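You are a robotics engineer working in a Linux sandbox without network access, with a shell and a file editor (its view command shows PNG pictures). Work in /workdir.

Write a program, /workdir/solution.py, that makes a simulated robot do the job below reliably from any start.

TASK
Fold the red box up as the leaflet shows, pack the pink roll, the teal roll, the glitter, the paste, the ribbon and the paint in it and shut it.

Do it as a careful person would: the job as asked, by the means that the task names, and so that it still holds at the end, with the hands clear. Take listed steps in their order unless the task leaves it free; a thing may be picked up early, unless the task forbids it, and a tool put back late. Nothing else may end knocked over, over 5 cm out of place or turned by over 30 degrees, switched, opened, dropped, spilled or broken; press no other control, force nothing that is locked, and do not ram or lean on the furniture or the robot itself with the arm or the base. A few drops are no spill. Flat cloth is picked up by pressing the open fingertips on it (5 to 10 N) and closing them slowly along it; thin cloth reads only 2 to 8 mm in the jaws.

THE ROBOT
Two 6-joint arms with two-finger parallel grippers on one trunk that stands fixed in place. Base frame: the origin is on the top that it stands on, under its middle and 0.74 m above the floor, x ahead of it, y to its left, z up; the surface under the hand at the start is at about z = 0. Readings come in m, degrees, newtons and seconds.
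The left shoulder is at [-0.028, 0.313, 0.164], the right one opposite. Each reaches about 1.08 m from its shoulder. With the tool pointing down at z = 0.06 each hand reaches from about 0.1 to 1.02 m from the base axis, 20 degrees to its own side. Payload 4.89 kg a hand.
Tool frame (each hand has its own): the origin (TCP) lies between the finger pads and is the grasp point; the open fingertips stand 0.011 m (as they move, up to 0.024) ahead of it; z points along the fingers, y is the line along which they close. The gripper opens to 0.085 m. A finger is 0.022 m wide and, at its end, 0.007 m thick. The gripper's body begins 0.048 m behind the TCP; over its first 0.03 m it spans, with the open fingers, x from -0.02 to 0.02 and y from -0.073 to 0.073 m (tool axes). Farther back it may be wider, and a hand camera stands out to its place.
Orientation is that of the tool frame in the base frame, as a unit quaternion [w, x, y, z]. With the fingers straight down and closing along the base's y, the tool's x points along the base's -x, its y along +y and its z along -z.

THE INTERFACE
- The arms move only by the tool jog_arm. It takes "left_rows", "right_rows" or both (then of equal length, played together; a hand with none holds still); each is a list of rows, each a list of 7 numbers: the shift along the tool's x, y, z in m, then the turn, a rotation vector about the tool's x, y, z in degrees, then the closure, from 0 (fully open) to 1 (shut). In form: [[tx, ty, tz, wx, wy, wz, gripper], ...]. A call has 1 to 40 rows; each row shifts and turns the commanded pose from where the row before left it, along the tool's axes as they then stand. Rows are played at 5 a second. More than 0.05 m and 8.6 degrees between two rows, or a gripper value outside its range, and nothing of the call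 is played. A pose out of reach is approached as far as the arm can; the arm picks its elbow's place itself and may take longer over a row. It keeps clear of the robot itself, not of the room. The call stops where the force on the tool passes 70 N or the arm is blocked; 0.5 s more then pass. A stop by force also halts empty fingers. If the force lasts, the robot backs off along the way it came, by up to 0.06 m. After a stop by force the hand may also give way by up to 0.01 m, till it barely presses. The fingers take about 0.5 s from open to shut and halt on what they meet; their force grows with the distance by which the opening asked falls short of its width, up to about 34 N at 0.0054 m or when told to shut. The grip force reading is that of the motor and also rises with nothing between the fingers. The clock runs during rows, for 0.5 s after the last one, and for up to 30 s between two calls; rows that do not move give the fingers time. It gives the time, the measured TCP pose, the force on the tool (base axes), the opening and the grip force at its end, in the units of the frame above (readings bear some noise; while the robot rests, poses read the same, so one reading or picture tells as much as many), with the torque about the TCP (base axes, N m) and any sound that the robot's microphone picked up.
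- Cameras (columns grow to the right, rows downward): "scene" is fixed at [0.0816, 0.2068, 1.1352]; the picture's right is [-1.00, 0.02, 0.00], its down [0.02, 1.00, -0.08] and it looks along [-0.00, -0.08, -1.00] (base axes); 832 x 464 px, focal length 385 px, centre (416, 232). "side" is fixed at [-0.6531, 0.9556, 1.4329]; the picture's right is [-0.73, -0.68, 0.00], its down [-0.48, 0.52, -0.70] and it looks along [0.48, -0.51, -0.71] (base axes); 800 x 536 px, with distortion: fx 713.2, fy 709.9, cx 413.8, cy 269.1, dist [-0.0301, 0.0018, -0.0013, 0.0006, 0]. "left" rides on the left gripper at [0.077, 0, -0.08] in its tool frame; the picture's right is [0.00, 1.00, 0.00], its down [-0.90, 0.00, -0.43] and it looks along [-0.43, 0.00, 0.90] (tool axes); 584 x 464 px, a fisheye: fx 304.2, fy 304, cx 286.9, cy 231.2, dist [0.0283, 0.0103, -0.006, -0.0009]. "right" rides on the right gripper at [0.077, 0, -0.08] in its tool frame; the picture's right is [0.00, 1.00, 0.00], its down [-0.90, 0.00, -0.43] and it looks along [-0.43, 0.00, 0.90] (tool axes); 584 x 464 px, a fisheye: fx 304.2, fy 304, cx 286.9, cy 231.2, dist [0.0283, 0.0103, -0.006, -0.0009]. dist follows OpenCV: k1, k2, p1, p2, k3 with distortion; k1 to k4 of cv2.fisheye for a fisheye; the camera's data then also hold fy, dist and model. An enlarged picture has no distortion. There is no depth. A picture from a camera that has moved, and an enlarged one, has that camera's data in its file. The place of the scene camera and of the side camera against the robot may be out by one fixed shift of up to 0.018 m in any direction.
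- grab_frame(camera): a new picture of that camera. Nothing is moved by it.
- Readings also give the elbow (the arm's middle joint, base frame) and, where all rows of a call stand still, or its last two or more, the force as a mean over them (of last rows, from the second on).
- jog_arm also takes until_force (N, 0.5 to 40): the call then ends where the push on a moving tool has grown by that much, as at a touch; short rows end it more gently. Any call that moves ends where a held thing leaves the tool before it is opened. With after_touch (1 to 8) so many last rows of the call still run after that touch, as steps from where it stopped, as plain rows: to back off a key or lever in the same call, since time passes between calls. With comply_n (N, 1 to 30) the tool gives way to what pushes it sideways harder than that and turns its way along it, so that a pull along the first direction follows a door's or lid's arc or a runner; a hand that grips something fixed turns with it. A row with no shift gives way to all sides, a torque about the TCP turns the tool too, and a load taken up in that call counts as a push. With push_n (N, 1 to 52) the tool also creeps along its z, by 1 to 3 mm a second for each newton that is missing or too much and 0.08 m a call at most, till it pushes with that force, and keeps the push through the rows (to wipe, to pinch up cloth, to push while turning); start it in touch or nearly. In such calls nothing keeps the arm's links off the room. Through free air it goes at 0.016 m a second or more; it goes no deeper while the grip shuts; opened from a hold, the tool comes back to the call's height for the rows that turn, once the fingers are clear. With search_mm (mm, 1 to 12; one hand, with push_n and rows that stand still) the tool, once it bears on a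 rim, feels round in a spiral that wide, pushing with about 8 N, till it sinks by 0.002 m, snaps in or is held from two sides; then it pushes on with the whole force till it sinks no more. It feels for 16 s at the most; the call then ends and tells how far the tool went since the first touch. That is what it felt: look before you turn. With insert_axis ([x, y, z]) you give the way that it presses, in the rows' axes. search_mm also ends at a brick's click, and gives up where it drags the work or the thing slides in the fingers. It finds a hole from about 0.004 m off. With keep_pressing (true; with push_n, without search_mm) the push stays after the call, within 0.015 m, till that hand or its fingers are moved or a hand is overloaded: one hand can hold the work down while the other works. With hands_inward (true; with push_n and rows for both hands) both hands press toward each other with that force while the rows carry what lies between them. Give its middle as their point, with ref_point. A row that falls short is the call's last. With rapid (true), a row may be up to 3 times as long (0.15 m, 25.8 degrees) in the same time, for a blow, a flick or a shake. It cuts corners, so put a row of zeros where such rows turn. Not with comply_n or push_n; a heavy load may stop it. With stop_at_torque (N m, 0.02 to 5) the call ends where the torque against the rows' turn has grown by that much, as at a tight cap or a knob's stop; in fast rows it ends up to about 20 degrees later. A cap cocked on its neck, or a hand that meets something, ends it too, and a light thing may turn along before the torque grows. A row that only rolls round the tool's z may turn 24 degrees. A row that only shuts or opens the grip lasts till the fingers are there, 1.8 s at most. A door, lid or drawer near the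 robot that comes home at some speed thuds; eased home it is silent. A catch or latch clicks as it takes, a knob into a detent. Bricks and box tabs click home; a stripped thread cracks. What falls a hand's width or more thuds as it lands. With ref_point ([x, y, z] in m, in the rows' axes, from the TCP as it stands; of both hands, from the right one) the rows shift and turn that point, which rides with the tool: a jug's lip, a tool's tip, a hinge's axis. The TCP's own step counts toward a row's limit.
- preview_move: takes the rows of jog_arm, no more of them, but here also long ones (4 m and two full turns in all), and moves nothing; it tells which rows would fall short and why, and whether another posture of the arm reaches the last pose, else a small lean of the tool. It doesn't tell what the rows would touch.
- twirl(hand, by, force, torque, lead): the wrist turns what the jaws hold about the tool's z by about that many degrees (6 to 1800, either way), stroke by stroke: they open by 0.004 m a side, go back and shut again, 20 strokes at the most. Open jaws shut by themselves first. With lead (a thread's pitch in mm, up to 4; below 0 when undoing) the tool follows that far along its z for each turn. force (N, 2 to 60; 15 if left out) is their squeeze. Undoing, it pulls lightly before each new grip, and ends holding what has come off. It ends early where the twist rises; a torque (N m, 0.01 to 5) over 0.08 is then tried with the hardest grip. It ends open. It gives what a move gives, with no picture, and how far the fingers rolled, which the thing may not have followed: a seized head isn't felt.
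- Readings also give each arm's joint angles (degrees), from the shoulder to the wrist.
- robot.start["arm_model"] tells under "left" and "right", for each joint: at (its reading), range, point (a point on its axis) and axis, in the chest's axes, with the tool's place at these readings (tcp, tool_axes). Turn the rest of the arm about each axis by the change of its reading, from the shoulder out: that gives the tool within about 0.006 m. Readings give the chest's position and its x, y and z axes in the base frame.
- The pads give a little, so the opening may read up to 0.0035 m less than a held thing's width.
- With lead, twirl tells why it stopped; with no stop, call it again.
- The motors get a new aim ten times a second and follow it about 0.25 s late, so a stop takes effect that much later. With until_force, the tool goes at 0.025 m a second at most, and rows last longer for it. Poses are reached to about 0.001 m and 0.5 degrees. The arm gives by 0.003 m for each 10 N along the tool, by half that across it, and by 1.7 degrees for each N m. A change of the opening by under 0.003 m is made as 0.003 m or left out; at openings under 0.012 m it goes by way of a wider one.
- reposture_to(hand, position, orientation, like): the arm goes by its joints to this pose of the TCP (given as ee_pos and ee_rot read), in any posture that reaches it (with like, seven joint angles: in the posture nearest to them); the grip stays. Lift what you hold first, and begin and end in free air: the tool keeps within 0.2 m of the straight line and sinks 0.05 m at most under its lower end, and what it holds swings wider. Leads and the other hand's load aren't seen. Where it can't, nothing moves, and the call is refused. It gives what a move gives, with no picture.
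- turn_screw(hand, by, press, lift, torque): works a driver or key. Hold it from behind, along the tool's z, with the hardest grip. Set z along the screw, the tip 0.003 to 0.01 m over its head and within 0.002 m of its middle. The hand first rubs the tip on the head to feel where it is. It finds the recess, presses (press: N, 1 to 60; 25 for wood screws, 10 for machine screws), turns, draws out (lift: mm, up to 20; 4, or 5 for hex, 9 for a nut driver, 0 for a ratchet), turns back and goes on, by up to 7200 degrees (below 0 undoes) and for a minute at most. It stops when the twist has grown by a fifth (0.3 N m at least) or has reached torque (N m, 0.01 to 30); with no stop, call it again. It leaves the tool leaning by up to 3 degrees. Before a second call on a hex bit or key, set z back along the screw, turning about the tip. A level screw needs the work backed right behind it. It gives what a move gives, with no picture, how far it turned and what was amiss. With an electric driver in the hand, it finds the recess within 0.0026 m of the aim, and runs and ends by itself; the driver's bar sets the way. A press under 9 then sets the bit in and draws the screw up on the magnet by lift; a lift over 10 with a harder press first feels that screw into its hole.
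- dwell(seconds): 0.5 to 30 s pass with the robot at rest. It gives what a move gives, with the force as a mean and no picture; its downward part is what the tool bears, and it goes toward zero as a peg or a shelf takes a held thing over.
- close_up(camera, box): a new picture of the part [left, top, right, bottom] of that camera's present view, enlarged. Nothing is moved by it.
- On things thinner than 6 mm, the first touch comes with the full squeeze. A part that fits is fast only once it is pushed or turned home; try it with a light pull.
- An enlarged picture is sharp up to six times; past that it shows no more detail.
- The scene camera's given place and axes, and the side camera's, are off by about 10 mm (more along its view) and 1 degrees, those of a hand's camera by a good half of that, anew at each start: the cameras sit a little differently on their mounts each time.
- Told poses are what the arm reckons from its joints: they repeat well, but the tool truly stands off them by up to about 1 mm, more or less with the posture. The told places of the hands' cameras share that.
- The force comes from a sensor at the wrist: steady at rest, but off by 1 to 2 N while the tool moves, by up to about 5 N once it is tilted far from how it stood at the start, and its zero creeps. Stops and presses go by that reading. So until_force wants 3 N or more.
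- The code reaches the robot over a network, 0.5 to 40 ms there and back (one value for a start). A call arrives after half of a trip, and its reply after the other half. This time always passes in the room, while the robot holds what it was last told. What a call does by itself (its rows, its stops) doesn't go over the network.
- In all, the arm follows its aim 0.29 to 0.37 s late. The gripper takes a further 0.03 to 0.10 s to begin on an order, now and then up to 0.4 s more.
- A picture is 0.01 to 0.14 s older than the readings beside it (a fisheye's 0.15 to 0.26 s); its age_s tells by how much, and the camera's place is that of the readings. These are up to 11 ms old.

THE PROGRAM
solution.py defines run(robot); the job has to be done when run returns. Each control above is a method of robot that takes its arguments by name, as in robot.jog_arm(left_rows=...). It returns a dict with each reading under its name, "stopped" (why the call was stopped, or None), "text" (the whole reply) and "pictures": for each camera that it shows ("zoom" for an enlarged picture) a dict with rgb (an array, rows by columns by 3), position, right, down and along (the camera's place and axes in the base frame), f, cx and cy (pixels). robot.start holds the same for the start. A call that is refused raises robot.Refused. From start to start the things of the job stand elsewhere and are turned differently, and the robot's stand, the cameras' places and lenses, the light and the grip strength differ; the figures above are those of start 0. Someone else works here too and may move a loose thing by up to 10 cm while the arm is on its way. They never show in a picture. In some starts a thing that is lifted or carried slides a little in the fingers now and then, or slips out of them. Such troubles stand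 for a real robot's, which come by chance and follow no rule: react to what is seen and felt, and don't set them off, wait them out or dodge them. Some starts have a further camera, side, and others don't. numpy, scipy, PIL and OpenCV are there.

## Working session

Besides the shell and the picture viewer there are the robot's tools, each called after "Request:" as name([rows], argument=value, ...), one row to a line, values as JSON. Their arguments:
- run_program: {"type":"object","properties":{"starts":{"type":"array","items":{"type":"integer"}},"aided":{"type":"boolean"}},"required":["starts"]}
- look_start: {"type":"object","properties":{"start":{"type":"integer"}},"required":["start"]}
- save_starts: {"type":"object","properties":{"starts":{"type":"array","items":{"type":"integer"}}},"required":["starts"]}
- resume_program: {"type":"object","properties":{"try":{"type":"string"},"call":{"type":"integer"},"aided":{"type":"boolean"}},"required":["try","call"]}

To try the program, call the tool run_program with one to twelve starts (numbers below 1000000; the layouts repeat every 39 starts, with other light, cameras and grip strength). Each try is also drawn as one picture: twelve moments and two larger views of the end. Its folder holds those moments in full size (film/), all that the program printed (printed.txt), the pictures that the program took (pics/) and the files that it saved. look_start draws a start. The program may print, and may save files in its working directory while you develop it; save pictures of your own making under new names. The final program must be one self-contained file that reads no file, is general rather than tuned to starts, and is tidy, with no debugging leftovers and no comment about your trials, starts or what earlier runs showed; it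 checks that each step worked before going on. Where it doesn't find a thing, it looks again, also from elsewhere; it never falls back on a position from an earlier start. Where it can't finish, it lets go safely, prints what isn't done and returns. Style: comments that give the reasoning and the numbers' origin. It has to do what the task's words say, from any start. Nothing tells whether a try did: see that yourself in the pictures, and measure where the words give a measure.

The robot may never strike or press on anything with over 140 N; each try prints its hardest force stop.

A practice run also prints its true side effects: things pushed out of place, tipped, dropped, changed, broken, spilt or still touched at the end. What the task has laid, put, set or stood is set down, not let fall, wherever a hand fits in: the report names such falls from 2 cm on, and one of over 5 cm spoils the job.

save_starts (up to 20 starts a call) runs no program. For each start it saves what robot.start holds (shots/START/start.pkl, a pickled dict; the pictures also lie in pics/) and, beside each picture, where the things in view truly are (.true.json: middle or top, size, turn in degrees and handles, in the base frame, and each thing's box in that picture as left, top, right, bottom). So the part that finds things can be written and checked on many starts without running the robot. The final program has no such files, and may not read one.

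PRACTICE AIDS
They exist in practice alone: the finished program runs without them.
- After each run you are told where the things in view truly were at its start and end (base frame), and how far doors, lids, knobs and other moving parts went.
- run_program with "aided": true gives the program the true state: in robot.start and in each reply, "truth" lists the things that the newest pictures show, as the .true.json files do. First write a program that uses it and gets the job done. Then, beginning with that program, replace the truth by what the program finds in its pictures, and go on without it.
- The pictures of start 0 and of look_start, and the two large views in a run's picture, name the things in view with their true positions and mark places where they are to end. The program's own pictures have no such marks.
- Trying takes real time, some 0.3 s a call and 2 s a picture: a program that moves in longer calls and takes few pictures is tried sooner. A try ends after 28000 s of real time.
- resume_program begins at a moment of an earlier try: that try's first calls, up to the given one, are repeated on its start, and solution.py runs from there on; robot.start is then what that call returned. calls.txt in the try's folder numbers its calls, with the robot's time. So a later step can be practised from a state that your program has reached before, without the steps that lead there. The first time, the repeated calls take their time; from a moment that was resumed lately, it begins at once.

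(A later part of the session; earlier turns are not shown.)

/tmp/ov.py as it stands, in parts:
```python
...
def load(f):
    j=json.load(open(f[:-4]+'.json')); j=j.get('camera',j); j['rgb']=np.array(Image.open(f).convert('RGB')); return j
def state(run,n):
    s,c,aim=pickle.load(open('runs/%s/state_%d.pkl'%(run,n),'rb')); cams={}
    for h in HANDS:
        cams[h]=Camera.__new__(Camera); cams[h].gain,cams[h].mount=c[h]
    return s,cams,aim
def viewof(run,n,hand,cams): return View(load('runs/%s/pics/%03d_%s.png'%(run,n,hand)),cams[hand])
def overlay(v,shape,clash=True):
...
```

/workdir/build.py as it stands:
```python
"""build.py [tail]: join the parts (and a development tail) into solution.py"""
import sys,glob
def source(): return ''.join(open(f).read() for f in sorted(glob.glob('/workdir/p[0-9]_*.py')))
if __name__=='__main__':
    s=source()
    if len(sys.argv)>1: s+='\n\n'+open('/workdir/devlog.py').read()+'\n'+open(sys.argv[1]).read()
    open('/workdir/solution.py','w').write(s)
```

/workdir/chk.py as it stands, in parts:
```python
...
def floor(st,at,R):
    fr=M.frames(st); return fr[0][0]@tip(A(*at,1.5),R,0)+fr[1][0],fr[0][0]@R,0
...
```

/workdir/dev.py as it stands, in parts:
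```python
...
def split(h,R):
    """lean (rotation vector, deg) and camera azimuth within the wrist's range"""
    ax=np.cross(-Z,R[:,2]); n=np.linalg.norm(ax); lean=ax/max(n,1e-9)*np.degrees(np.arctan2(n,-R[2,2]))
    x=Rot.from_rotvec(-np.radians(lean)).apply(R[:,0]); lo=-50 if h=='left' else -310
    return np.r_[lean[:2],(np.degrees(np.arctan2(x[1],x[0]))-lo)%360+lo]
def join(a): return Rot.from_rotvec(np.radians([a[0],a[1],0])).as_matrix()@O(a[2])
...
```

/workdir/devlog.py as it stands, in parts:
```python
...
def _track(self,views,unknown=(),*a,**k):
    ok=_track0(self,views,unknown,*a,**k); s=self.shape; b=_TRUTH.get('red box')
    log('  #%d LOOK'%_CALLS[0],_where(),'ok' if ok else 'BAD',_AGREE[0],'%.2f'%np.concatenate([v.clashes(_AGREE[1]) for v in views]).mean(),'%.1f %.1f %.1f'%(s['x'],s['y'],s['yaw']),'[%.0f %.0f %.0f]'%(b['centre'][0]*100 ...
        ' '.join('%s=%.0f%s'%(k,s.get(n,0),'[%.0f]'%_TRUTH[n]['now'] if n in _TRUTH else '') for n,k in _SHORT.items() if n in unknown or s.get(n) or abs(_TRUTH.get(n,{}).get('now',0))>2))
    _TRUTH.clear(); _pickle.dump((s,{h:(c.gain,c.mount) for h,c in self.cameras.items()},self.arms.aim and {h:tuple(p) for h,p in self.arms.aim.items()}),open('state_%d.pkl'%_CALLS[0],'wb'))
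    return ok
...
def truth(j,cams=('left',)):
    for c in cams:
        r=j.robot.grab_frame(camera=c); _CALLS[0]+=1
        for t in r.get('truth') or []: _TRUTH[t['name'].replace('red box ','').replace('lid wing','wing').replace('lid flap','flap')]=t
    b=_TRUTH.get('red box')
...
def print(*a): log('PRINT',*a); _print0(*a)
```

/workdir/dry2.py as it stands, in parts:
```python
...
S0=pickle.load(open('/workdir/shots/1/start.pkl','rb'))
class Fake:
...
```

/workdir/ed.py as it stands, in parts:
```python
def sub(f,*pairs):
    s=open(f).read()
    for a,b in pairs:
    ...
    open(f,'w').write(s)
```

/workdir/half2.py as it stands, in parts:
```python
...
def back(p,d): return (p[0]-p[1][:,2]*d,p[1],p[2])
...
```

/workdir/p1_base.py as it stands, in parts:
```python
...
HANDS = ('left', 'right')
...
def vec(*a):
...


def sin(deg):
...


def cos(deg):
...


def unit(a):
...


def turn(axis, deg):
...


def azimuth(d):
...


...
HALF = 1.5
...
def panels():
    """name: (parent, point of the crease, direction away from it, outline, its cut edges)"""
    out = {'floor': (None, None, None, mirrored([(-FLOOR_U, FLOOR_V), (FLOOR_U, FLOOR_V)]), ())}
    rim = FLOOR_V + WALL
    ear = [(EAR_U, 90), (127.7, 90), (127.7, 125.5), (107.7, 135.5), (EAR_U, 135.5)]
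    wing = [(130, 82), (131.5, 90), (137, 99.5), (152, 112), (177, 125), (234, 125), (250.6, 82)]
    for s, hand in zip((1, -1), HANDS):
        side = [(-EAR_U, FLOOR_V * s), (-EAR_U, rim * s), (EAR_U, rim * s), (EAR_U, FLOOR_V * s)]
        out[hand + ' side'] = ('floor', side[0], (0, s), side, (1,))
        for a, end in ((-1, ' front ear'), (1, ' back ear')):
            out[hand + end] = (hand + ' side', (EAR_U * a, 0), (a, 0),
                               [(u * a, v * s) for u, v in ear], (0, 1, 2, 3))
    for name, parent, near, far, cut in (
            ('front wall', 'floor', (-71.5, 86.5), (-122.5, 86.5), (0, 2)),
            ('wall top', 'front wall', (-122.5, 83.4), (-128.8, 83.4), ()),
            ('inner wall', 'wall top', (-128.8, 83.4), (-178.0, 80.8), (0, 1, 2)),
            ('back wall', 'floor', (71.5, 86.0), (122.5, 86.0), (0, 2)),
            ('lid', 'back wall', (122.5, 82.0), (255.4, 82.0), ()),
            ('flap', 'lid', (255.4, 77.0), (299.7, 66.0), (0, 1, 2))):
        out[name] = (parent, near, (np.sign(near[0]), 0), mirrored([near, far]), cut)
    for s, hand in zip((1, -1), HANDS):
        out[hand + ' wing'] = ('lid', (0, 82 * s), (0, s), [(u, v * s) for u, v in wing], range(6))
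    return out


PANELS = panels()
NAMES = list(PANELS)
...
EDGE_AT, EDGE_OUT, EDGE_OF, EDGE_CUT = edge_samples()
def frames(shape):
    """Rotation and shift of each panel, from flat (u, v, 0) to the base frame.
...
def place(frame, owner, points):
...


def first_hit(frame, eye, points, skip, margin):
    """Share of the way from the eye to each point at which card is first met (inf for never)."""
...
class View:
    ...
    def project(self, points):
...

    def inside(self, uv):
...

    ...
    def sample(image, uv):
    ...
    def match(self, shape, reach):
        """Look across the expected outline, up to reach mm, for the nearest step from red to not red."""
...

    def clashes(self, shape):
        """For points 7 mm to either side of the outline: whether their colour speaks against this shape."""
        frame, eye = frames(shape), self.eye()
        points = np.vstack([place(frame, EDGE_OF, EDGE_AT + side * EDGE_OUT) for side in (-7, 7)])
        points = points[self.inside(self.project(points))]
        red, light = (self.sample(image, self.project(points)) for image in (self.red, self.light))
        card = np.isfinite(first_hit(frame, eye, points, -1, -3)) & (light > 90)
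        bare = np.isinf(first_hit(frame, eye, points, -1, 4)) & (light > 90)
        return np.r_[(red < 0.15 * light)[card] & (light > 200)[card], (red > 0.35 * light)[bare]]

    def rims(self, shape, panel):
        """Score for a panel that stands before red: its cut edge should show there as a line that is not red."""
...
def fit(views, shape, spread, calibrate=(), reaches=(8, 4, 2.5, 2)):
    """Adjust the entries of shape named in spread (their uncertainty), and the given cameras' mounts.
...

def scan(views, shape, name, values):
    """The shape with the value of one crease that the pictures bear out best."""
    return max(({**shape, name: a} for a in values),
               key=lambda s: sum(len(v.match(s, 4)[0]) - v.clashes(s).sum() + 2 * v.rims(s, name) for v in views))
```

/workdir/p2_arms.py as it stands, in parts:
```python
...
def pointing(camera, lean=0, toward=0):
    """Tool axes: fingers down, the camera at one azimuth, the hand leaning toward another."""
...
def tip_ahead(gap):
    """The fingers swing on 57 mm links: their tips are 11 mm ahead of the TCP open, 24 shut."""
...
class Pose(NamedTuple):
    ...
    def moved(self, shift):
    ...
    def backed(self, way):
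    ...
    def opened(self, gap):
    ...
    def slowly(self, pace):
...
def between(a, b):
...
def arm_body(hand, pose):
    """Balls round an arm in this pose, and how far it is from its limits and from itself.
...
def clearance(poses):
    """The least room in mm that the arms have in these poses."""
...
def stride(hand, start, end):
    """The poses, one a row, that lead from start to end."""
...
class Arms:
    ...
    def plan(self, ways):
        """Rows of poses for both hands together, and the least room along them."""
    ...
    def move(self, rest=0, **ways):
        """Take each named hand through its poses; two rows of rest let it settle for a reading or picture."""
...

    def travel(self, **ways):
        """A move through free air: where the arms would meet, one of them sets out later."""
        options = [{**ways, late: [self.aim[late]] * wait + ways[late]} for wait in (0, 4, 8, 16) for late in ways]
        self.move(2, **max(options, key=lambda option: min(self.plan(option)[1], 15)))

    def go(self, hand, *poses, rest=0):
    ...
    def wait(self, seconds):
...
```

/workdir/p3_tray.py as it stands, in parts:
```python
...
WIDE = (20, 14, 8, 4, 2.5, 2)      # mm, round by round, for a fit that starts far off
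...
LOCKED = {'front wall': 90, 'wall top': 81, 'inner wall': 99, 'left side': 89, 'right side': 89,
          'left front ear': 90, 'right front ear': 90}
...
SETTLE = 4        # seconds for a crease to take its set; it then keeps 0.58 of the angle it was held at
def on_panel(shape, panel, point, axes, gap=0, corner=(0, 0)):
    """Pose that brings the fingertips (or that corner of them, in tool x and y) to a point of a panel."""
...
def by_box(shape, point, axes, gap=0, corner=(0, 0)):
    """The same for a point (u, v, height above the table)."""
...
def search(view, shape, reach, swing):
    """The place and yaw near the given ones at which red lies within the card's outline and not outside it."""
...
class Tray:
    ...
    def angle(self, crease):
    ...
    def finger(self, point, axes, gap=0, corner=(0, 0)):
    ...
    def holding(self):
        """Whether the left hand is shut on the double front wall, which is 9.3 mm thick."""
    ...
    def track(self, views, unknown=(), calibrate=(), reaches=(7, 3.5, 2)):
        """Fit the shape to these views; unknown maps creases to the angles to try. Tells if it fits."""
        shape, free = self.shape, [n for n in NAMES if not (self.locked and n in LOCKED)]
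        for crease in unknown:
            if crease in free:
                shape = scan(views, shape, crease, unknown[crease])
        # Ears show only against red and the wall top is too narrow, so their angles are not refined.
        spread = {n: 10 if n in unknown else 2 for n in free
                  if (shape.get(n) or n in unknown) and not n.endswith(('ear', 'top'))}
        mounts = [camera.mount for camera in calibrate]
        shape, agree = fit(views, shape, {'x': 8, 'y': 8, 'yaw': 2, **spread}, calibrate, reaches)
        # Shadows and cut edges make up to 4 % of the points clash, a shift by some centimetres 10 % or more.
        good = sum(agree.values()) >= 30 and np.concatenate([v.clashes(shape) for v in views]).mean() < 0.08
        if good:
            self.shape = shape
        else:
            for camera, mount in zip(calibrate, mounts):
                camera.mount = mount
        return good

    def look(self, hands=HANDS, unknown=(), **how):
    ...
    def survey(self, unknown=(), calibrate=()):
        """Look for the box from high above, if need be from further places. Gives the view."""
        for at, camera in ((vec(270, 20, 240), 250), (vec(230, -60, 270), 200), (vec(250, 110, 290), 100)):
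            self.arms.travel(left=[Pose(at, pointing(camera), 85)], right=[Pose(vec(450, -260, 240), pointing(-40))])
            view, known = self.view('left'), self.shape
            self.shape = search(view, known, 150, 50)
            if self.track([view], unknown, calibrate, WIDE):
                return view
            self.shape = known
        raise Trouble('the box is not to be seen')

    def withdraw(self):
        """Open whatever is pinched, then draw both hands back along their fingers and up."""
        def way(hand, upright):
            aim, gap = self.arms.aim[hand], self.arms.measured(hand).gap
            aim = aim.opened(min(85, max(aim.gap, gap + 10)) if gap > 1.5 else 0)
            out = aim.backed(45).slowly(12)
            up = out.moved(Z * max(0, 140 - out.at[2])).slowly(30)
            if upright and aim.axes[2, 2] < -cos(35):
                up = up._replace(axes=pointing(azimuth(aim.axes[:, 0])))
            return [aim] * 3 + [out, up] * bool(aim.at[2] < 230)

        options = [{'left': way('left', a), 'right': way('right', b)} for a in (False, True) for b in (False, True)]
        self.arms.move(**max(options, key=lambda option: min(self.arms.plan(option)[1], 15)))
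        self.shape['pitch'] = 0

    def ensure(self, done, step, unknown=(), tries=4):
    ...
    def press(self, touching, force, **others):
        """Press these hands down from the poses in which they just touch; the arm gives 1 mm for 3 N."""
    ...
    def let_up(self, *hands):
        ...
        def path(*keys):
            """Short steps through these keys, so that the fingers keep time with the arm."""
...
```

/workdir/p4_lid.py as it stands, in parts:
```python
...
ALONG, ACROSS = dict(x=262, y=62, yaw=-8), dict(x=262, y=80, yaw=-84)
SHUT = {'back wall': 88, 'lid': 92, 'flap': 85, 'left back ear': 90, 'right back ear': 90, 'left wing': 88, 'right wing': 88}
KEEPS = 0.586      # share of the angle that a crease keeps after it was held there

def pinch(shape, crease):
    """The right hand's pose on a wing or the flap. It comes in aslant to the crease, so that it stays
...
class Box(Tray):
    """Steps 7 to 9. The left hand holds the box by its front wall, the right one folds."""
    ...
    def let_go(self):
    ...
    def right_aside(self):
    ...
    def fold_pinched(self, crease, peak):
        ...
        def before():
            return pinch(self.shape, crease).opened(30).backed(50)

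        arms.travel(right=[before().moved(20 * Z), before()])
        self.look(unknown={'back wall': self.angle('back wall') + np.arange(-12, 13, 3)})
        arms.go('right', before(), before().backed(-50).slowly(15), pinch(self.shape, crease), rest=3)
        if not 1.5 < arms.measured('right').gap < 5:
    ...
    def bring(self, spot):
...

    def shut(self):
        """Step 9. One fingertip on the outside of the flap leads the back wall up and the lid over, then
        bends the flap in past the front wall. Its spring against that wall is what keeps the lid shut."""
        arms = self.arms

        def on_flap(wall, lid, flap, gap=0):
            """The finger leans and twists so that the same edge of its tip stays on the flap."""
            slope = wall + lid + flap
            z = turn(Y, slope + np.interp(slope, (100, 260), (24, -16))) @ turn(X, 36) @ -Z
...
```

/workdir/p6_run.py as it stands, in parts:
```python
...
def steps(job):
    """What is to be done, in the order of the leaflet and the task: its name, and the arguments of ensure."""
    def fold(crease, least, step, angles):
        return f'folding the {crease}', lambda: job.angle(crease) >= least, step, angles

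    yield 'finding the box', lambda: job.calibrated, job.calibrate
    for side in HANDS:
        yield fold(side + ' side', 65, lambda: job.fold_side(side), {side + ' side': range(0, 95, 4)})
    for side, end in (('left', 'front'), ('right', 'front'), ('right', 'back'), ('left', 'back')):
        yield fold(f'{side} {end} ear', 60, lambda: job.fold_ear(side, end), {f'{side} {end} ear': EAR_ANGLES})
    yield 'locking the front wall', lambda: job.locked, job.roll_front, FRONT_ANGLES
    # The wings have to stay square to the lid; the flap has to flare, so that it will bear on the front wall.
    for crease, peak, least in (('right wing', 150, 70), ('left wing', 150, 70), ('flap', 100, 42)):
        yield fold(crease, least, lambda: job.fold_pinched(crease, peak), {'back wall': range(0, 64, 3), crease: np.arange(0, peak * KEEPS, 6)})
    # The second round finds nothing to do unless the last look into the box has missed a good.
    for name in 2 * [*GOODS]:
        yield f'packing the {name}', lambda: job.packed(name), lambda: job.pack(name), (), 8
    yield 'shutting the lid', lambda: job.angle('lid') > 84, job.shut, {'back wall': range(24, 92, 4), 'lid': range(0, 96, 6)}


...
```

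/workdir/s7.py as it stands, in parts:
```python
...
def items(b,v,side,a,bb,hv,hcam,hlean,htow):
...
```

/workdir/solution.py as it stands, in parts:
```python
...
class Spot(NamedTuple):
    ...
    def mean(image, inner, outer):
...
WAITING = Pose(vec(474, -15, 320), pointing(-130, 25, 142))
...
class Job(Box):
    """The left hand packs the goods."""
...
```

View /tmp/o.png

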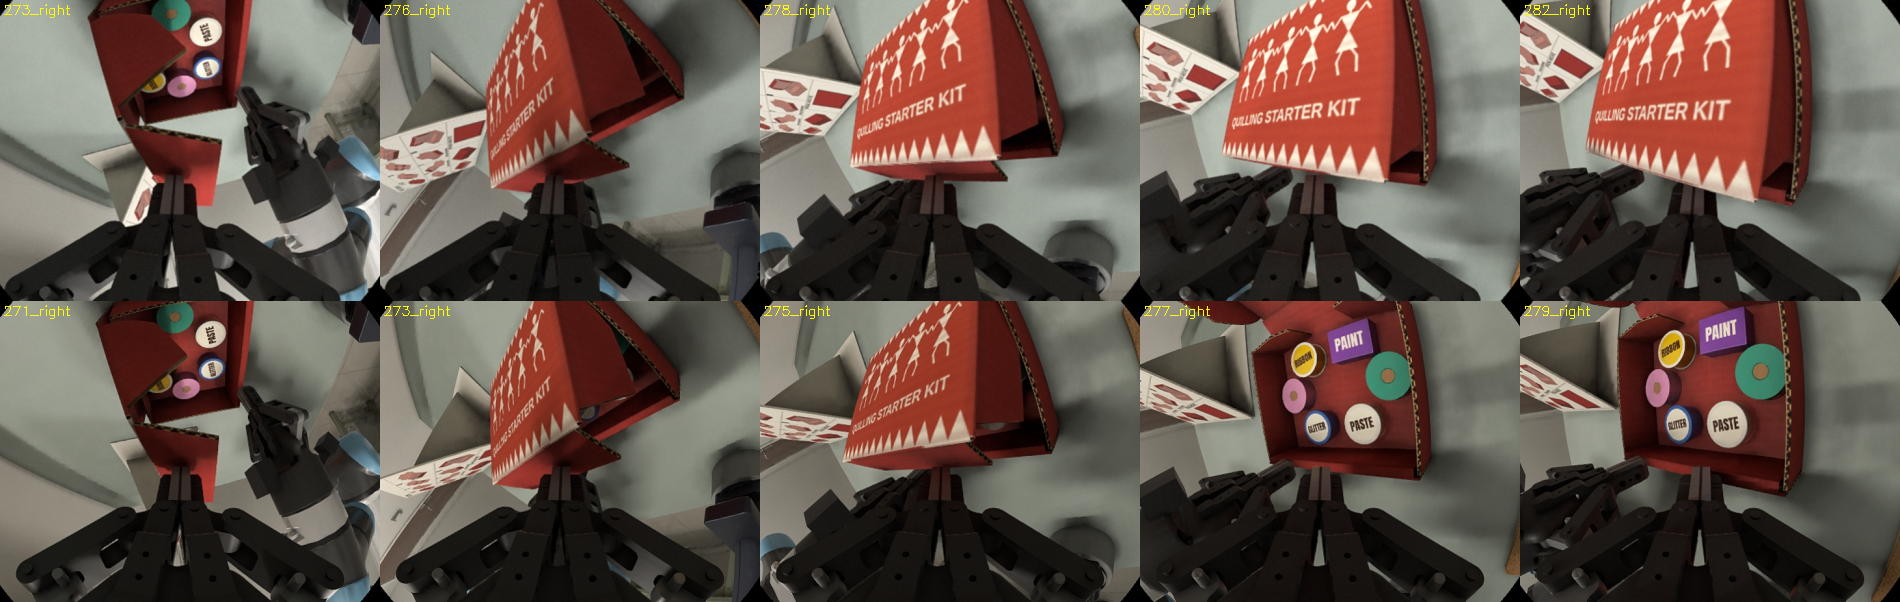

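```bash
cd /workdir && cat > /tmp/a2.py <<'E'
exec(open('/tmp/ov.py').read())
ims=[]
for run,n,ps,tr in (('050_start14',230,(273,276,278,280,282),((72,24,59),(85,44,76),(83,63,78),(83,73,89),(86,85,94))),('050_start19',229,(271,273,275),((70,27,59),(85,44,77),(83,55,89)))):
    s,c,aim=state(run,n)
    for p,t in zip(ps,tr):
        v=viewof(run,p,'right',c); sh={**s,'back wall':t[0],'lid':t[1],'flap':t[2],'left wing':86,'right wing':86}
        best=max(({**sh,'back wall':b,'lid':l} for b in range(t[0]-15,90,3) for l in range(t[1]-12,t[1]+13,3)),key=lambda q:len(v.match(q,3)[0])-v.clashes(q).sum())
        r,ag=fit([v],best,{'back wall':10,'lid':10},(),(4,2.5,2))
        ax=v.axes; # tool axes from camera
        y=ax[:,0]; z=-0.43*ax[:,1]+0.903*ax[:,2]; x=np.cross(y,z); tcp=v.told-77*x+80*z; cor=tcp+23.7*z+11*x
        fr=frames(r); i=NAMES.index('flap'); q=(cor-fr[1][i])@fr[0][i]
        print(run,p,'B %.0f Lid %.0f Fl %.0f'%(r['back wall'],r['lid'],r['flap']),sum(ag.values()),'d %.1f v %.1f n %.1f'%(q[0]-255.4,q[1],q[2]))
        ims.append(cv2.resize(overlay(v,r,False),None,fx=.55,fy=.55))
cv2.imwrite('/tmp/o.png',np.vstack([np.hstack(ims[1:5]),np.hstack(ims[5:]+[ims[0]])]))
E
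python3 /tmp/a2.py
```

```text
050_start14 273 B 76 Lid 31 Fl 59 121 d 16.3 v -29.9 n -5.4
050_start14 276 B 91 Lid 41 Fl 76 59 d 14.8 v -30.1 n 0.5
050_start14 278 B 86 Lid 59 Fl 78 63 d 15.3 v -30.5 n 1.4
050_start14 280 B 89 Lid 66 Fl 89 60 d 16.3 v -30.4 n 2.8
050_start14 282 B 68 Lid 96 Fl 94 37 d 26.8 v -30.6 n -16.7
050_start19 271 B 79 Lid 25 Fl 59 108 d 20.2 v -36.1 n 1.8
050_start19 273 B 87 Lid 43 Fl 77 102 d 19.9 v -34.9 n 3.8
050_start19 275 B 85 Lid 54 Fl 89 67 d 30.9 v -34.4 n 4.8
```

View /tmp/o.png

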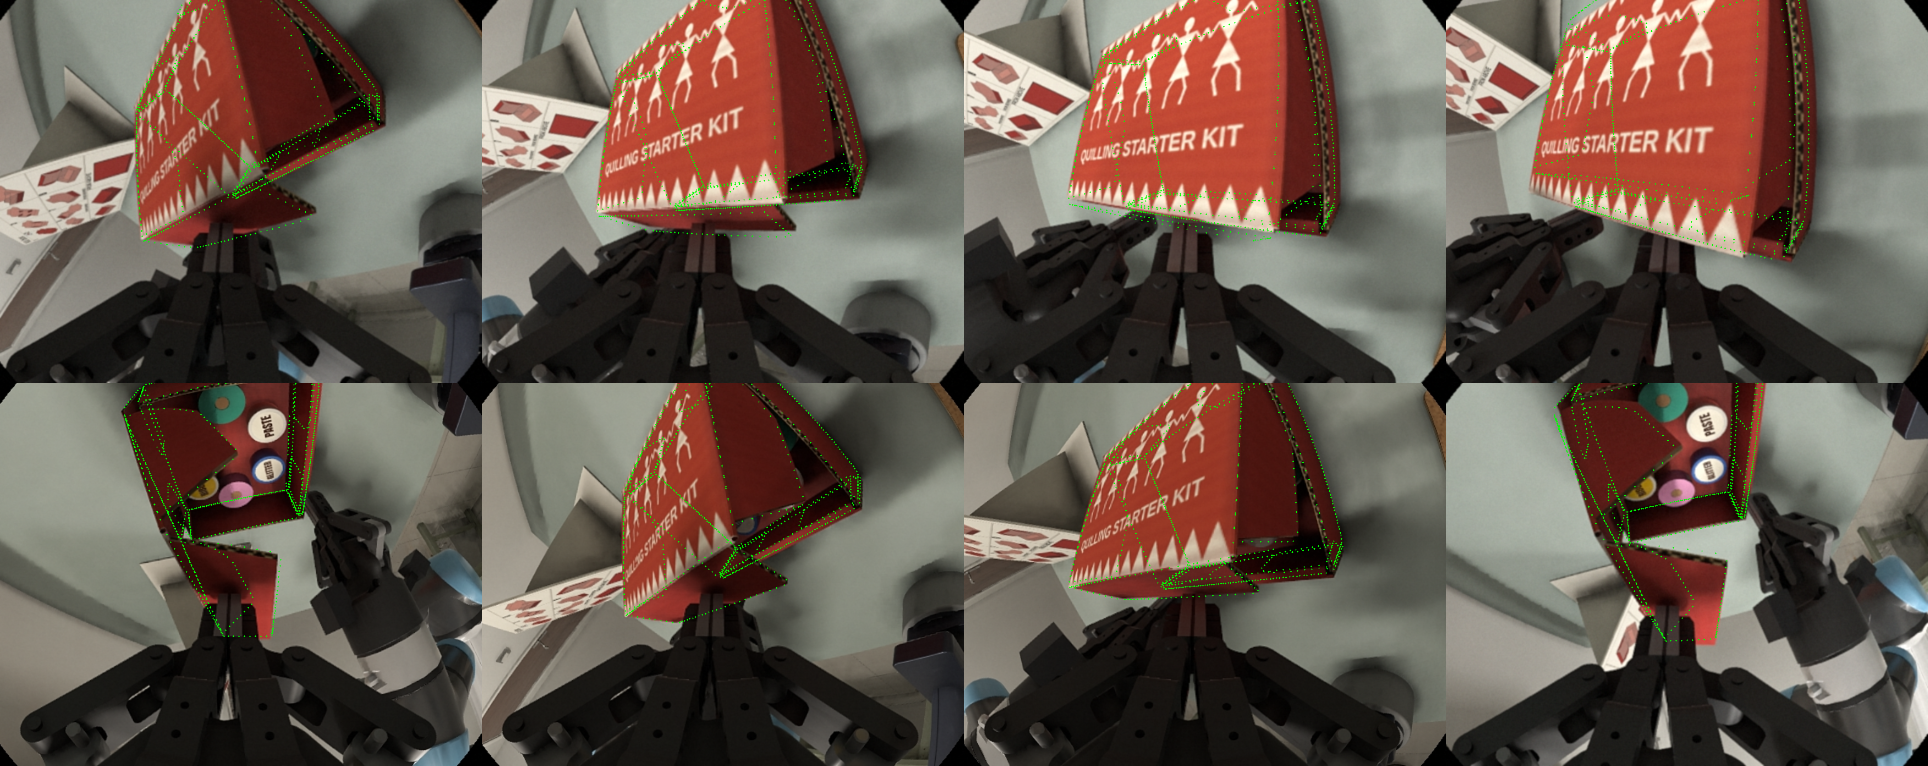

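```bash
cd /workdir
cat > /tmp/v.py <<'E'
exec(open('/tmp/ov.py').read())
shape={**ALONG,**LOCKED,'left wing':86,'right wing':86,'left back ear':90,'right back ear':90}
def astride(wall,lid,flap,side,v0,cam,psi=35,cap=25,gap=32,b=18):
    slope=wall+lid+flap; lean=min(cap,180-psi-wall-lid)
    axes=turn(Y,slope+lean)@turn(X,side)@pointing(cam)
    s={**shape,'back wall':wall,'lid':lid,'flap':flap}
    sg=1 if cam<0 else -1
    return on_panel(s,'flap',vec(255.4+b,v0,-HALF),axes,gap,corner=(11*sg,-sg*gap/2))
keys=[(36,8,55),(60,12,57),(88,15,62),(88,45,78),(86,60,92),(86,70,100),(86,83,96)]
print(pointing(-90))
for hu,hv,hc,hl,ht in ((-68,48,172,12,140),(-68,60,172,12,140)):
  hold=by_box(shape,vec(hu,hv,55),pointing(hc,hl,ht),corner=(-9,0))
  for side in (10,20,28,36):
    for v0 in (-32,-50):
      for cap in (25,):
        ps=[astride(*k,side,v0,-90,cap=cap) for k in keys]
        print(hv,side,v0,cap,'alone',[int(clearance({'right':p})) for p in ps],'both',[int(between(arm_body('left',hold)[0],arm_body('right',p)[0])) for p in ps])
p=astride(*keys[5],20,-32,-90); print(p.axes.round(2),p.at)
# withdraw deadlock
s,c,aim=state('050_start16',133)
class R:
    start={'pictures':pickle.load(open('shots/16/start.pkl','rb'))['pictures'],**{k:v for k,v in pickle.load(open('shots/16/start.pkl','rb')).items()}}
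j=Job(R); j.shape=s; j.arms.aim={h:Pose(*aim[h]) for h in HANDS}
for h in HANDS:
    a=j.arms.aim[h].backed(45); a=a.moved(Z*max(0,140-a.at[2])); j.arms.aim[h]=a
print(clearance(j.arms.aim))
for h,p in (('left',Pose(vec(270,20,240),pointing(250),85)),('right',Pose(vec(450,-260,240),pointing(-40)))):
    print(h,[int(clearance({h:q})) for q in stride(h,j.arms.aim[h],p)])
E
python3 /tmp/v.py
```

```text
[[-1.11022302e-16 -1.00000000e+00  0.00000000e+00]
 [-1.00000000e+00  1.11022302e-16  0.00000000e+00]
 [ 0.00000000e+00  0.00000000e+00 -1.00000000e+00]]
48 10 -32 25 alone [9, 3, 55, 55, 55, 51, 8] both [250, 186, 104, 43, 20, 14, 0]
48 10 -50 25 alone [10, 5, 55, 49, 54, 43, 4] both [256, 195, 116, 54, 35, 28, 17]
48 20 -32 25 alone [30, 18, 55, 41, 50, 43, 6] both [254, 192, 108, 46, 25, 24, 17]
48 20 -50 25 alone [30, 20, 51, 28, 34, 38, -2] both [262, 201, 120, 58, 41, 40, 35]
48 28 -32 25 alone [49, 34, 48, 30, 44, 38, 1] both [257, 196, 111, 49, 29, 29, 31]
48 28 -50 25 alone [49, 36, 41, 18, 28, 34, -4] both [265, 205, 123, 62, 45, 45, 48]
48 36 -32 25 alone [55, 55, 41, 27, 47, 33, -1] both [260, 198, 114, 52, 33, 33, 44]
48 36 -50 25 alone [55, 55, 35, 15, 32, 31, -4] both [268, 206, 126, 65, 49, 49, 62]
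60 10 -32 25 alone [9, 3, 55, 55, 55, 51, 8] both [254, 192, 112, 50, 30, 23, 11]
60 10 -50 25 alone [10, 5, 55, 49, 54, 43, 4] both [261, 201, 124, 63, 46, 39, 29]
60 20 -32 25 alone [30, 18, 55, 41, 50, 43, 6] both [259, 198, 116, 54, 35, 35, 29]
60 20 -50 25 alone [30, 20, 51, 28, 34, 38, -2] both [267, 208, 128, 67, 52, 51, 46]
60 28 -32 25 alone [49, 34, 48, 30, 44, 38, 1] both [263, 202, 119, 57, 40, 39, 42]
60 28 -50 25 alone [49, 36, 41, 18, 28, 34, -4] both [271, 210, 132, 71, 56, 56, 60]
60 36 -32 25 alone [55, 55, 41, 27, 47, 33, -1] both [265, 203, 122, 60, 44, 44, 56]
60 36 -50 25 alone [55, 55, 35, 15, 32, 31, -4] both [274, 212, 135, 74, 60, 60, 73]
[[-0.07 -0.97  0.23]
 [-0.94  0.14  0.31]
 [-0.34 -0.19 -0.92]] [185.92532574  42.92978121 111.02909217]
-3.3626964679683624
left [50, 56, 61, 68, 75, 82, 90, 93, 94, 95, 96, 97, 98, 100, 101, 102, 103, 104, 104, 105, 106, 107, 108, 109]
right [-2, -1, 0, 3, 6, 9, 13, 11, 8, 4, -4, -16, -27, -31, -21, -9, 2, 14, 27]
```

```bash
cd /workdir && cp p1_base.py /tmp/p1.bak && cp p4_lid.py /tmp/p4.bak && cat ed.py && cat > /tmp/e.py <<'E'
import sys; sys.path.insert(0,'/workdir')
from ed import sub
sub('p1_base.py',
('''    def clashes(self, shape):
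        """For points 7 mm to either side of the outline: whether their colour speaks against this shape."""
        frame, eye = frames(shape), self.eye()
        points = np.vstack([place(frame, EDGE_OF, EDGE_AT + side * EDGE_OUT) for side in (-7, 7)])
        points = points[self.inside(self.project(points))]
        red, light = (self.sample(image, self.project(points)) for image in (self.red, self.light))
        card = np.isfinite(first_hit(frame, eye, points, -1, -3)) & (light > 90)
        bare = np.isinf(first_hit(frame, eye, points, -1, 4)) & (light > 90)
        return np.r_[(red < 0.15 * light)[card] & (light > 200)[card], (red > 0.35 * light)[bare]]
''','''    def clashes(self, shape, slant=0):
        """For points 7 mm to either side of the outline: whether their colour speaks against this shape.

        Panels seen at less than that slant are left out."""
        frame, eye, lid = frames(shape), self.eye(), NAMES.index('lid')
        points = np.vstack([place(frame, EDGE_OF, EDGE_AT + side * EDGE_OUT) for side in (-7, 7)])
        facing = (unit(eye - points) * np.tile(frame[0][EDGE_OF, :, 2], (2, 1))).sum(1)
        points = points[self.inside(self.project(points)) & (abs(facing) >= sin(slant))]
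        red, light = (self.sample(image, self.project(points)) for image in (self.red, self.light))
        hit = first_hit(frame, eye, points, -1, -3)
        pale = (red < 0.15 * light) & (light > 200)
        if (eye - frame[1][lid]) @ frame[0][lid, :, 2] < 0:      # the lid's outside bears white print
            pale &= first_hit(frame, eye, points, lid, -3) == hit
        bare = np.isinf(first_hit(frame, eye, points, -1, 4))
        return np.r_[pale[np.isfinite(hit) & (light > 90)], (red > 0.35 * light)[bare & (light > 90)]]
'''),
('''def scan(views, shape, name, values):
    """The shape with the value of one crease that the pictures bear out best."""
    return max(({**shape, name: a} for a in values),
               key=lambda s: sum(len(v.match(s, 4)[0]) - v.clashes(s).sum() + 2 * v.rims(s, name) for v in views))
''','''def scan(views, shape, creases, values):
    """The shape with the angle of a crease (or the angles of several, 'a, b') that the pictures bear out best."""
    names = creases.split(', ')
    return max(({**shape, **dict(zip(names, np.atleast_1d(a)))} for a in values),
               key=lambda s: sum(len(v.match(s, 4)[0]) - v.clashes(s).sum() + 2 * v.rims(s, names[0]) for v in views))
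'''))
sub('p2_arms.py',
('''    def travel(self, **ways):
        """A move through free air: where the arms would meet, one of them sets out later."""
''','''    def roundabout(self, hand, way):
        """The way itself if the arm has room along its last leg, else the roomiest of some detours."""
        start, end = [self.aim[hand], *way][-2:]
        line = stride(hand, start, end)
        if min(clearance({hand: pose}) for pose in line[::2]) > min(0, clearance({hand: start}) - 1):
            return way
        vias = [line[len(line) * i // 4].moved(100 * side) for i in (1, 2, 3) for side in (X, -X, Y, -Y, Z)]
        via = max(vias, key=lambda via: min(clearance({hand: p}) for p in (stride(hand, start, via) + stride(hand, via, end))[1::2]))
        return [*way[:-1], via, end]

    def travel(self, **ways):
        """A move through free air: where the arms would meet, one of them sets out later."""
        ways = {hand: self.roundabout(hand, way) for hand, way in ways.items()}
'''))
sub('p3_tray.py',
('''        for crease in unknown:
            if crease in free:
                shape = scan(views, shape, crease, unknown[crease])
''','''        for creases in unknown:
            if not (self.locked and creases in LOCKED):
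                shape = scan(views, shape, creases, unknown[creases])
        unknown = ', '.join(unknown).split(', ')
'''),
("np.concatenate([v.clashes(shape) for v in views]).mean() < 0.08","np.concatenate([v.clashes(shape, 10) for v in views]).mean() < 0.08"),
('''            self.shape = search(view, known, 150, 50)
            if self.track([view], unknown, calibrate, WIDE):
                return view
            self.shape = known
''','''            for self.shape in (search(view, known, 150, 50), known):      # the search is misled if a crease has given
                if self.track([view], unknown, calibrate, WIDE):
                    return view
'''),
('''    def withdraw(self):
        """Open whatever is pinched, then draw both hands back along their fingers and up."""
        def way(hand, upright):
''','''    def withdraw(self):
        """Stand the box level if it is held tipped, and let go of everything."""
        aim = self.arms.aim['left']
        if self.holding() and aim.axes[2, 2] > -cos(4):
            self.draw_back('right')
            tip = aim.at + tip_ahead(9) * aim.axes[:, 2]
            self.arms.go('left', Pose(tip + tip_ahead(9) * Z, pointing(azimuth(aim.axes[:, 0])), 0, 3))
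        self.shape['pitch'] = 0
        self.draw_back(*HANDS)

    def draw_back(self, *hands):
        """Open whatever is pinched, then draw the hands back along their fingers and up."""
        def way(hand, upright):
'''),
("max(aim.gap, gap + 10)) if gap","max(aim.gap, gap + 14)) if gap"),
('''        options = [{'left': way('left', a), 'right': way('right', b)} for a in (False, True) for b in (False, True)]
        self.arms.move(**max(options, key=lambda option: min(self.arms.plan(option)[1], 15)))
        self.shape['pitch'] = 0
''','''        options = [{hand: way(hand, hand in upright) for hand in hands} for upright in ('', *HANDS, HANDS)]
        self.arms.move(**max(options, key=lambda option: min(self.arms.plan(option)[1], 15)))
'''))
s=open('p4_lid.py').read()
s=s[:s.index('    def shut(self):')]+'''    def astride(self, wall, lid, flap, off=0):
        """The right hand, half open, astride the flap's crease: one fingertip on the flap and, from when the
        lid has come over far enough, the other on the lid. So neither needs friction to do its part."""
        gap, lean = 32, np.clip(145 - wall - lid, -16, 25)      # the wrist has no room to lean more
        down = gap * sin(min(35, 180 - lean - wall - lid)) - HALF
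        off += 7 * max(0, cos(slope := wall + lid + flap + lean - 90))      # at first the finger's outer edge touches
        shape = {**self.shape, 'back wall': wall, 'lid': lid, 'flap': flap}
        return on_panel(shape, 'flap', vec(PANELS['flap'][1][0] + down, -32, -HALF - off),
                        turn(Y, slope + 90) @ ASIDE, gap, (11, -gap / 2))

    def shut(self):
        """Step 9. The right hand leads the back wall up and the lid over, and bends the flap in past the
        front wall. There is no latch: the flap's spring against that wall is what keeps the lid shut."""
        arms = self.arms

        def now():
            return [self.angle(crease) for crease in ('back wall', 'lid', 'flap')]

        def holder():
            return self.finger((-68, 48, 55), pointing(172, 12, 140), corner=(-9, 0))

        def on_lid(z, gap=0):
            return self.finger((-42, -32, z), turn(Y, 6) @ ASIDE, gap, (11, 0))

        def start():
            return self.astride(*now(), 12) if self.lid_angle() < 150 else on_lid(110)

        if self.lid_angle() < 150:
            self.bring(ALONG)
        self.let_go()
        arms.travel(left=[holder().moved(50 * Z)], right=[*self.right_aside(), start().backed(40)])
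        self.look(unknown=LID_ANGLES)
        self.press({'left': holder()}, 28, right=[start().slowly(15)])
        if self.lid_angle() < 150:
            # The flap's edge passes the wall top with the lid at 160 degrees, and 10 mm inside it when bent to 106.
            keys = [(78, 27, 59), (86, 45, 72), (85, 60, 92), (85, 69, 106), (85, 76, 106), (86, 83, 96)]
            keys = [now(), *[key for key in keys if sum(key[:2]) > self.lid_angle() + 10]]
            for a, b in zip(keys, keys[1:]):
                arms.go('right', *[self.astride(*key) for key in np.linspace(a, b, int(np.abs(np.subtract(a, b)).max() / 3.5) + 2)], rest=1)
                truth(self, ['right'])
            arms.go('right', on_lid(77, 32).slowly(4), *[on_lid(77)] * 3)
            truth(self, ['right'])
        # The lid bottoms some 4 mm below the rim, where flap and wings stand on the floor.
        arms.go('right', on_lid(75).slowly(8), on_lid(50.5).slowly(3))
        truth(self, HANDS)
        arms.wait(SETTLE)
        self.let_up(*HANDS)
        self.shape.update(SHUT)
        arms.travel(left=[self.finger((0, -10, 220), pointing(190), 85)], right=[self.finger((60, -130, 130), ASIDE, 85)])
        self.look(unknown=LID_ANGLES)

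    def lid_angle(self):
        return self.angle('back wall') + self.angle('lid')
'''
open('p4_lid.py','w').write(s)
sub('p4_lid.py',
('''SHUT = {'back wall': 88, 'lid': 92, 'flap': 85, 'left back ear': 90, 'right back ear': 90, 'left wing': 88, 'right wing': 88}
''','''SHUT = {'back wall': 88, 'lid': 92, 'flap': 85, 'left back ear': 90, 'right back ear': 90}
# A lid at rest either has its flap in the box or has sprung far back.
LID_ANGLES = {'flap, lid, back wall': [(85, lid, 88) for lid in range(92, 70, -4)]
                                      + [(56, lid, wall) for lid in range(4, 60, 6) for wall in range(24, 64, 5)]}
ASIDE = pointing(-90, 28, -90)      # the right hand on the lid leans away from the left one
'''),
('''            return pinch(self.shape, crease).opened(30).backed(50)

        arms.travel(right=[before().moved(20 * Z), before()])
        self.look(unknown={'back wall': self.angle('back wall') + np.arange(-12, 13, 3)})
''','''            return pinch(self.shape, crease).opened(40 if flat else 30).backed(50)

        if flat:      # it droops under its own weight
            self.shape['back wall'] = self.angle('back wall') - 4
        arms.travel(right=[before().moved(20 * Z), before()])
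        if not flat:
            self.look(unknown={'back wall': self.angle('back wall') + np.arange(-12, 13, 3)})
'''))
sub('p6_run.py',("lambda: job.angle('lid') > 84, job.shut, {'back wall': range(24, 92, 4), 'lid': range(0, 96, 6)}","lambda: job.lid_angle() > 175, job.shut, LID_ANGLES"))
sub('devlog.py',("v.clashes(_AGREE[1]) for","v.clashes(_AGREE[1],10) for"),("if n in unknown or s.get(n)","if n in ', '.join(unknown).split(', ') or s.get(n)"))
E
python3 /tmp/e.py; cat /tmp/c.py | head -40
```

```text
def sub(f,*pairs):
    s=open(f).read()
    for a,b in pairs:
        assert s.count(a)==1,(f,a,s.count(a)); s=s.replace(a,b)
    open(f,'w').write(s)
import sys,os; sys.path.insert(0,'/workdir'); os.chdir('/workdir')
from dry3 import *
g=Box.shut.__globals__; g['truth']=lambda *a:None
Arms.wait=lambda s,t:None
for x,y in((262,62),(255,47),(262,47)):
  g['COUNTER'].update(x=x,y=y); print(x,y)
  for cam in(172,-8):
    r=Fake(S0); j=J[0]=Job(r); j.shape=dict(T,**g['COUNTER'],**{'back wall':35,'lid':5,'flap':56,'left wing':84,'right wing':84})
    j.arms.aim={'left':Pose(vec(x,y,140)-77*pointing(cam)[:,0],pointing(cam),70),'right':WAITING}
    j.shut()
```

```bash
cd /workdir && python3 - <<'E'
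from ed import sub
sub('p4_lid.py',
('''        off += 7 * max(0, cos(slope := wall + lid + flap + lean - 90))      # at first the finger's outer edge touches
''','''        tilt = wall + lid + flap + lean
        off += 7 * max(0, sin(tilt))      # at first it is the outer edge of the 7 mm tip that touches
'''),("turn(Y, slope + 90) @ ASIDE, gap, (11, -gap / 2))","turn(Y, tilt) @ ASIDE, gap, (11, gap / 2))"))
E
cat dry3.py; sed -n 1,40p dry.py
```

```text
from s5 import *
import dry2
EXPECT.update({'wing':88,'back wall':45,'flap':74})
class F2(Fake): pass
Box.holding=lambda s: s.arms.aim['left'].gap==0 and s.arms.aim['left'].at[2]<70
def _look(self,hands=HANDS,unknown=(),**k):
    for n in unknown:
        if n=='back wall' and self.angle(n)>20: self.shape[n]=BREST[0]
Tray.look=_look; import os; BREST=[int(os.environ.get("B",40))]; J=[0]
_m=Arms.move
def move(self,rest=0,**ways):
    import sys
    rows,room=self.plan(ways); f=sys._getframe(1)
    while f.f_code.co_name in('go','press','begin','_press','_swing','let_up','travel'): f=f.f_back
    name=f.f_code.co_name; ln=f.f_lineno
    if name=='steer': name='steer<'+f.f_back.f_code.co_name; ln=f.f_back.f_lineno
    w=min(((*gaps(r),i) for i,r in enumerate(rows))); c={h:min((*card_gap(env.hand(r[h]),J[0].shape),i) for i,r in enumerate(rows)) for h in ways if not name.startswith('steer')}
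    if name.startswith('steer<carry'):
        sh=sys._getframe(1).f_locals['shapes']; c={'right':min((*card_gap(env.hand(rows[0]['right']),s),i) for i,s in enumerate(sh)),'card':min((*flat_gap(s),i) for i,s in enumerate(sh))}
    print('%-22s %d rows %2d guard %3d | %3d %-8s @%d |'%(name,ln,len(rows),room,*w),' '.join('%s %d%s@%d'%(h[0],*x) for h,x in c.items()))
    self.aim=dict(rows[-1]); self.robot.t+=0.5+0.2*(len(rows)+rest)
Arms.move=move
if __name__=='__main__':
    r=Fake(S0); j=J[0]=Box(r); j.shape=dict(T,x=279,y=51,yaw=-7)
    j.arms.aim={'left':j.finger((-67.5,5,106),pointing(90)),'right':j.finger((35,25,106),pointing(0,22,0))}
    j.fold_pinched('right wing',150); j.fold_pinched('left wing',150); j.fold_pinched('flap',125); j.squeeze_flap(); j.shape['flap']=102; j.shut(); print(r.t)
"""run a dev plan without the simulator: every move is taken as done; prints the tightest clearances"""
import pickle,builtins,numpy as np,dev,kin
from dev import *
class Fake:
    def __init__(s,poses):
        s.start={'time':0,'text':'','stopped':None}
        for h,(p,R) in poses.items():
            q=Rot.from_matrix(R).as_quat(); s.start.update({h+'_ee_pos':p/1000,h+'_ee_rot':[q[3],*q[:3]],h+'_grip_width':0,h+'_wrist_force':[0,0,0]})
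    def jog_arm(s,**k): s.start['time']+=0.5+0.2*len(k.get('left_rows') or k['right_rows']); return s.start
    def dwell(s,seconds): s.start['time']+=seconds; return s.start
def rig(poses):
    g=Rig(Fake(poses)); g.limit=-999; g.look=lambda *a,**k:None; g.say=lambda t,*a:dev.print(t,'%.0f'%g.r['time']); return g
```

```bash
cd /workdir && ls runs/050_start14/pics/ | grep png | tail -22 | tr '\n' ' '; ls runs/050_start19/pics/ | grep png | tail -14 | tr '\n' ' '; ls runs/050_start14/state_2[2-9]* runs/050_start19/state_2[2-9]*
```

```text
269_left.png 270_right.png 273_right.png 276_right.png 278_right.png 280_right.png 282_right.png 284_left.png 285_right.png 290_left.png 292_left.png 295_left.png 296_right.png 299_right.png 301_right.png 303_right.png 305_right.png 307_right.png 309_left.png 310_right.png 316_left.png 318_left.png 264_left.png 266_left.png 267_right.png 271_right.png 273_right.png 275_right.png 277_right.png 279_right.png 281_left.png 282_right.png 288_left.png 290_left.png 292_left.png 295_left.png runs/050_start14/state_224.pkl
runs/050_start14/state_230.pkl
runs/050_start14/state_249.pkl
runs/050_start14/state_251.pkl
runs/050_start14/state_254.pkl
runs/050_start14/state_273.pkl
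runs/050_start14/state_275.pkl
runs/050_start19/state_223.pkl
runs/050_start19/state_229.pkl
runs/050_start19/state_248.pkl
runs/050_start19/state_250.pkl
runs/050_start19/state_252.pkl
runs/050_start19/state_255.pkl
runs/050_start19/state_29.pkl
```

```bash
cd /workdir && cat > /tmp/c.py <<'E'
import sys,os; sys.path.insert(0,'/workdir'); os.chdir('/workdir')
from dry3 import *
g=Box.shut.__globals__; g['truth']=lambda *a:None
Arms.wait=lambda s,t:None
for x,y,B,L in((262,62,35,8),(258,55,52,50),(262,62,88,80)):
    print(x,y)
    cam=172
    r=Fake(S0); j=J[0]=Job(r); j.shape=dict(T,x=x,y=y,yaw=-8,**{'back wall':B,'lid':L,'flap':56,'left wing':84,'right wing':84})
    j.arms.aim={'left':Pose(vec(x,y,140)-77*pointing(cam)[:,0],pointing(cam),70),'right':WAITING}
    j.shut()
E
python3 /tmp/c.py 2>&1 | cut -c1-150
cat > /tmp/a3.py <<'E'
exec(open('/tmp/ov.py').read())
for run,n,ps in (('050_start14',230,('269l270r','290l','292l','295l296r')),('050_start19',229,('266l267r','288l','290l','292l','281l282r'))):
    s,c,aim=state(run,n)
    for p in ps:
        j=Job.__new__(Job); j.locked=True; j.shape={**s,**SHUT}; vs=[viewof(run,int(p[i:i+3]),'left' if p[i+3]=='l' else 'right',c) for i in range(0,len(p),4)]
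        t=time.process_time(); ok=j.track(vs,LID_ANGLES)
        print(run,p,ok,{k:round(float(j.shape[k])) for k in('x','y','yaw','back wall','lid','flap')},np.concatenate([v.clashes(j.shape,10) for v in vs]).mean().round(3),round(time.process_time()-t,1))
E
python3 /tmp/a3.py
```

```text
262 62
shut                   1019 rows 28 guard  13 |  13 r shelf  @20 | l 48/wall top@3 r 29/flap@25
shut                   1021 rows  6 guard  33 |  24 r shelf  @0 | r 12/flap@2 l 0/inner wall@5
shut                   1027 rows 14 guard  25 |  24 r shelf  @6 | r -1/flap@1
shut                   1027 rows  7 guard  33 |  33 l joint  @0 | r 77/right wing@0
shut                   1027 rows  7 guard  33 |  30 arms     @6 | r 62/inner wall@6
shut                   1027 rows  6 guard  33 |  28 arms     @2 | r 39/inner wall@5
shut                   1027 rows  4 guard  33 |  31 arms     @0 | r 22/inner wall@3
shut                   1027 rows  4 guard  33 |  33 l joint  @0 | r 7/inner wall@3
shut                   1029 rows  7 guard  33 |  33 l joint  @0 | r 11/inner wall@0
shut                   1032 rows 10 guard  33 |  33 l joint  @0 | r 14/wall top@9
shut                   1035 rows  3 guard  36 |  36 l joint  @0 | l 5/inner wall@0 r 15/wall top@0
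shut                   1037 rows  4 guard  29 |  26 r wallR  @2 | l 84/inner wall@0 r 60/lid@0
258 55
shut                   1019 rows 28 guard  39 |  39 r shelf  @20 | l 1/flap@0 r 26/right wing@25
shut                   1021 rows  6 guard  37 |  37 l joint  @5 | r 11/flap@2 l 0/inner wall@5
shut                   1027 rows 11 guard  37 |  37 l joint  @0 | r -1/flap@8
shut                   1027 rows  7 guard  37 |  30 arms     @6 | r -1/flap@4
shut                   1027 rows  6 guard  37 |  28 arms     @2 | r 5/flap@0
shut                   1027 rows  4 guard  37 |  31 arms     @0 | r 13/flap@0
shut                   1027 rows  4 guard  35 |  35 r post   @3 | r 7/inner wall@3
shut                   1029 rows  7 guard  37 |  35 arms     @3 | r 7/right wing@3
shut                   1032 rows 10 guard  37 |  36 arms     @2 | r 11/right wing@0
shut                   1035 rows  3 guard  39 |  39 l joint  @0 | l 5/inner wall@0 r 4/flap@2
shut                   1037 rows  4 guard  25 |  23 r wallR  @2 | l 84/inner wall@0 r 60/lid@0
262 62
shut                   1019 rows 26 guard  12 |  11 r wallR  @24 | l 24/lid@2 r 65/flap@25
shut                   1021 rows  6 guard  33 |  25 r wallR  @0 | r 30/lid@2 l -1/flap@4
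shut                   1032 rows 14 guard  33 |  33 l joint  @0 | r -1/lid@9
shut                   1035 rows  3 guard  36 |  36 l joint  @0 | l -1/flap@0 r 0/lid@1
shut                   1037 rows  4 guard  29 |  26 r wallR  @2 | l 84/inner wall@0 r 60/lid@0
050_start14 269l270r True {'x': 262, 'y': 63, 'yaw': -8, 'back wall': 37, 'lid': 6, 'flap': 56} 0.056 4.9
050_start14 290l True {'x': 263, 'y': 61, 'yaw': -8, 'back wall': 95, 'lid': 86, 'flap': 85} 0.01 3.0
050_start14 292l True {'x': 262, 'y': 61, 'yaw': -8, 'back wall': 97, 'lid': 85, 'flap': 85} 0.01 3.0
050_start14 295l296r True {'x': 262, 'y': 59, 'yaw': -8, 'back wall': 100, 'lid': 81, 'flap': 84} 0.008 5.0
050_start19 266l267r True {'x': 264, 'y': 60, 'yaw': -8, 'back wall': 36, 'lid': 10, 'flap': 56} 0.061 5.2
050_start19 288l True {'x': 264, 'y': 61, 'yaw': -9, 'back wall': 34, 'lid': 26, 'flap': 52} 0.011 3.0
050_start19 290l True {'x': 263, 'y': 61, 'yaw': -9, 'back wall': 33, 'lid': 26, 'flap': 53} 0.02 2.9
050_start19 292l True {'x': 263, 'y': 59, 'yaw': -8, 'back wall': 32, 'lid': 27, 'flap': 52} 0.027 2.9
050_start19 281l282r True {'x': 264, 'y': 61, 'yaw': -9, 'back wall': 96, 'lid': 83, 'flap': 85} 0.02 5.3
```

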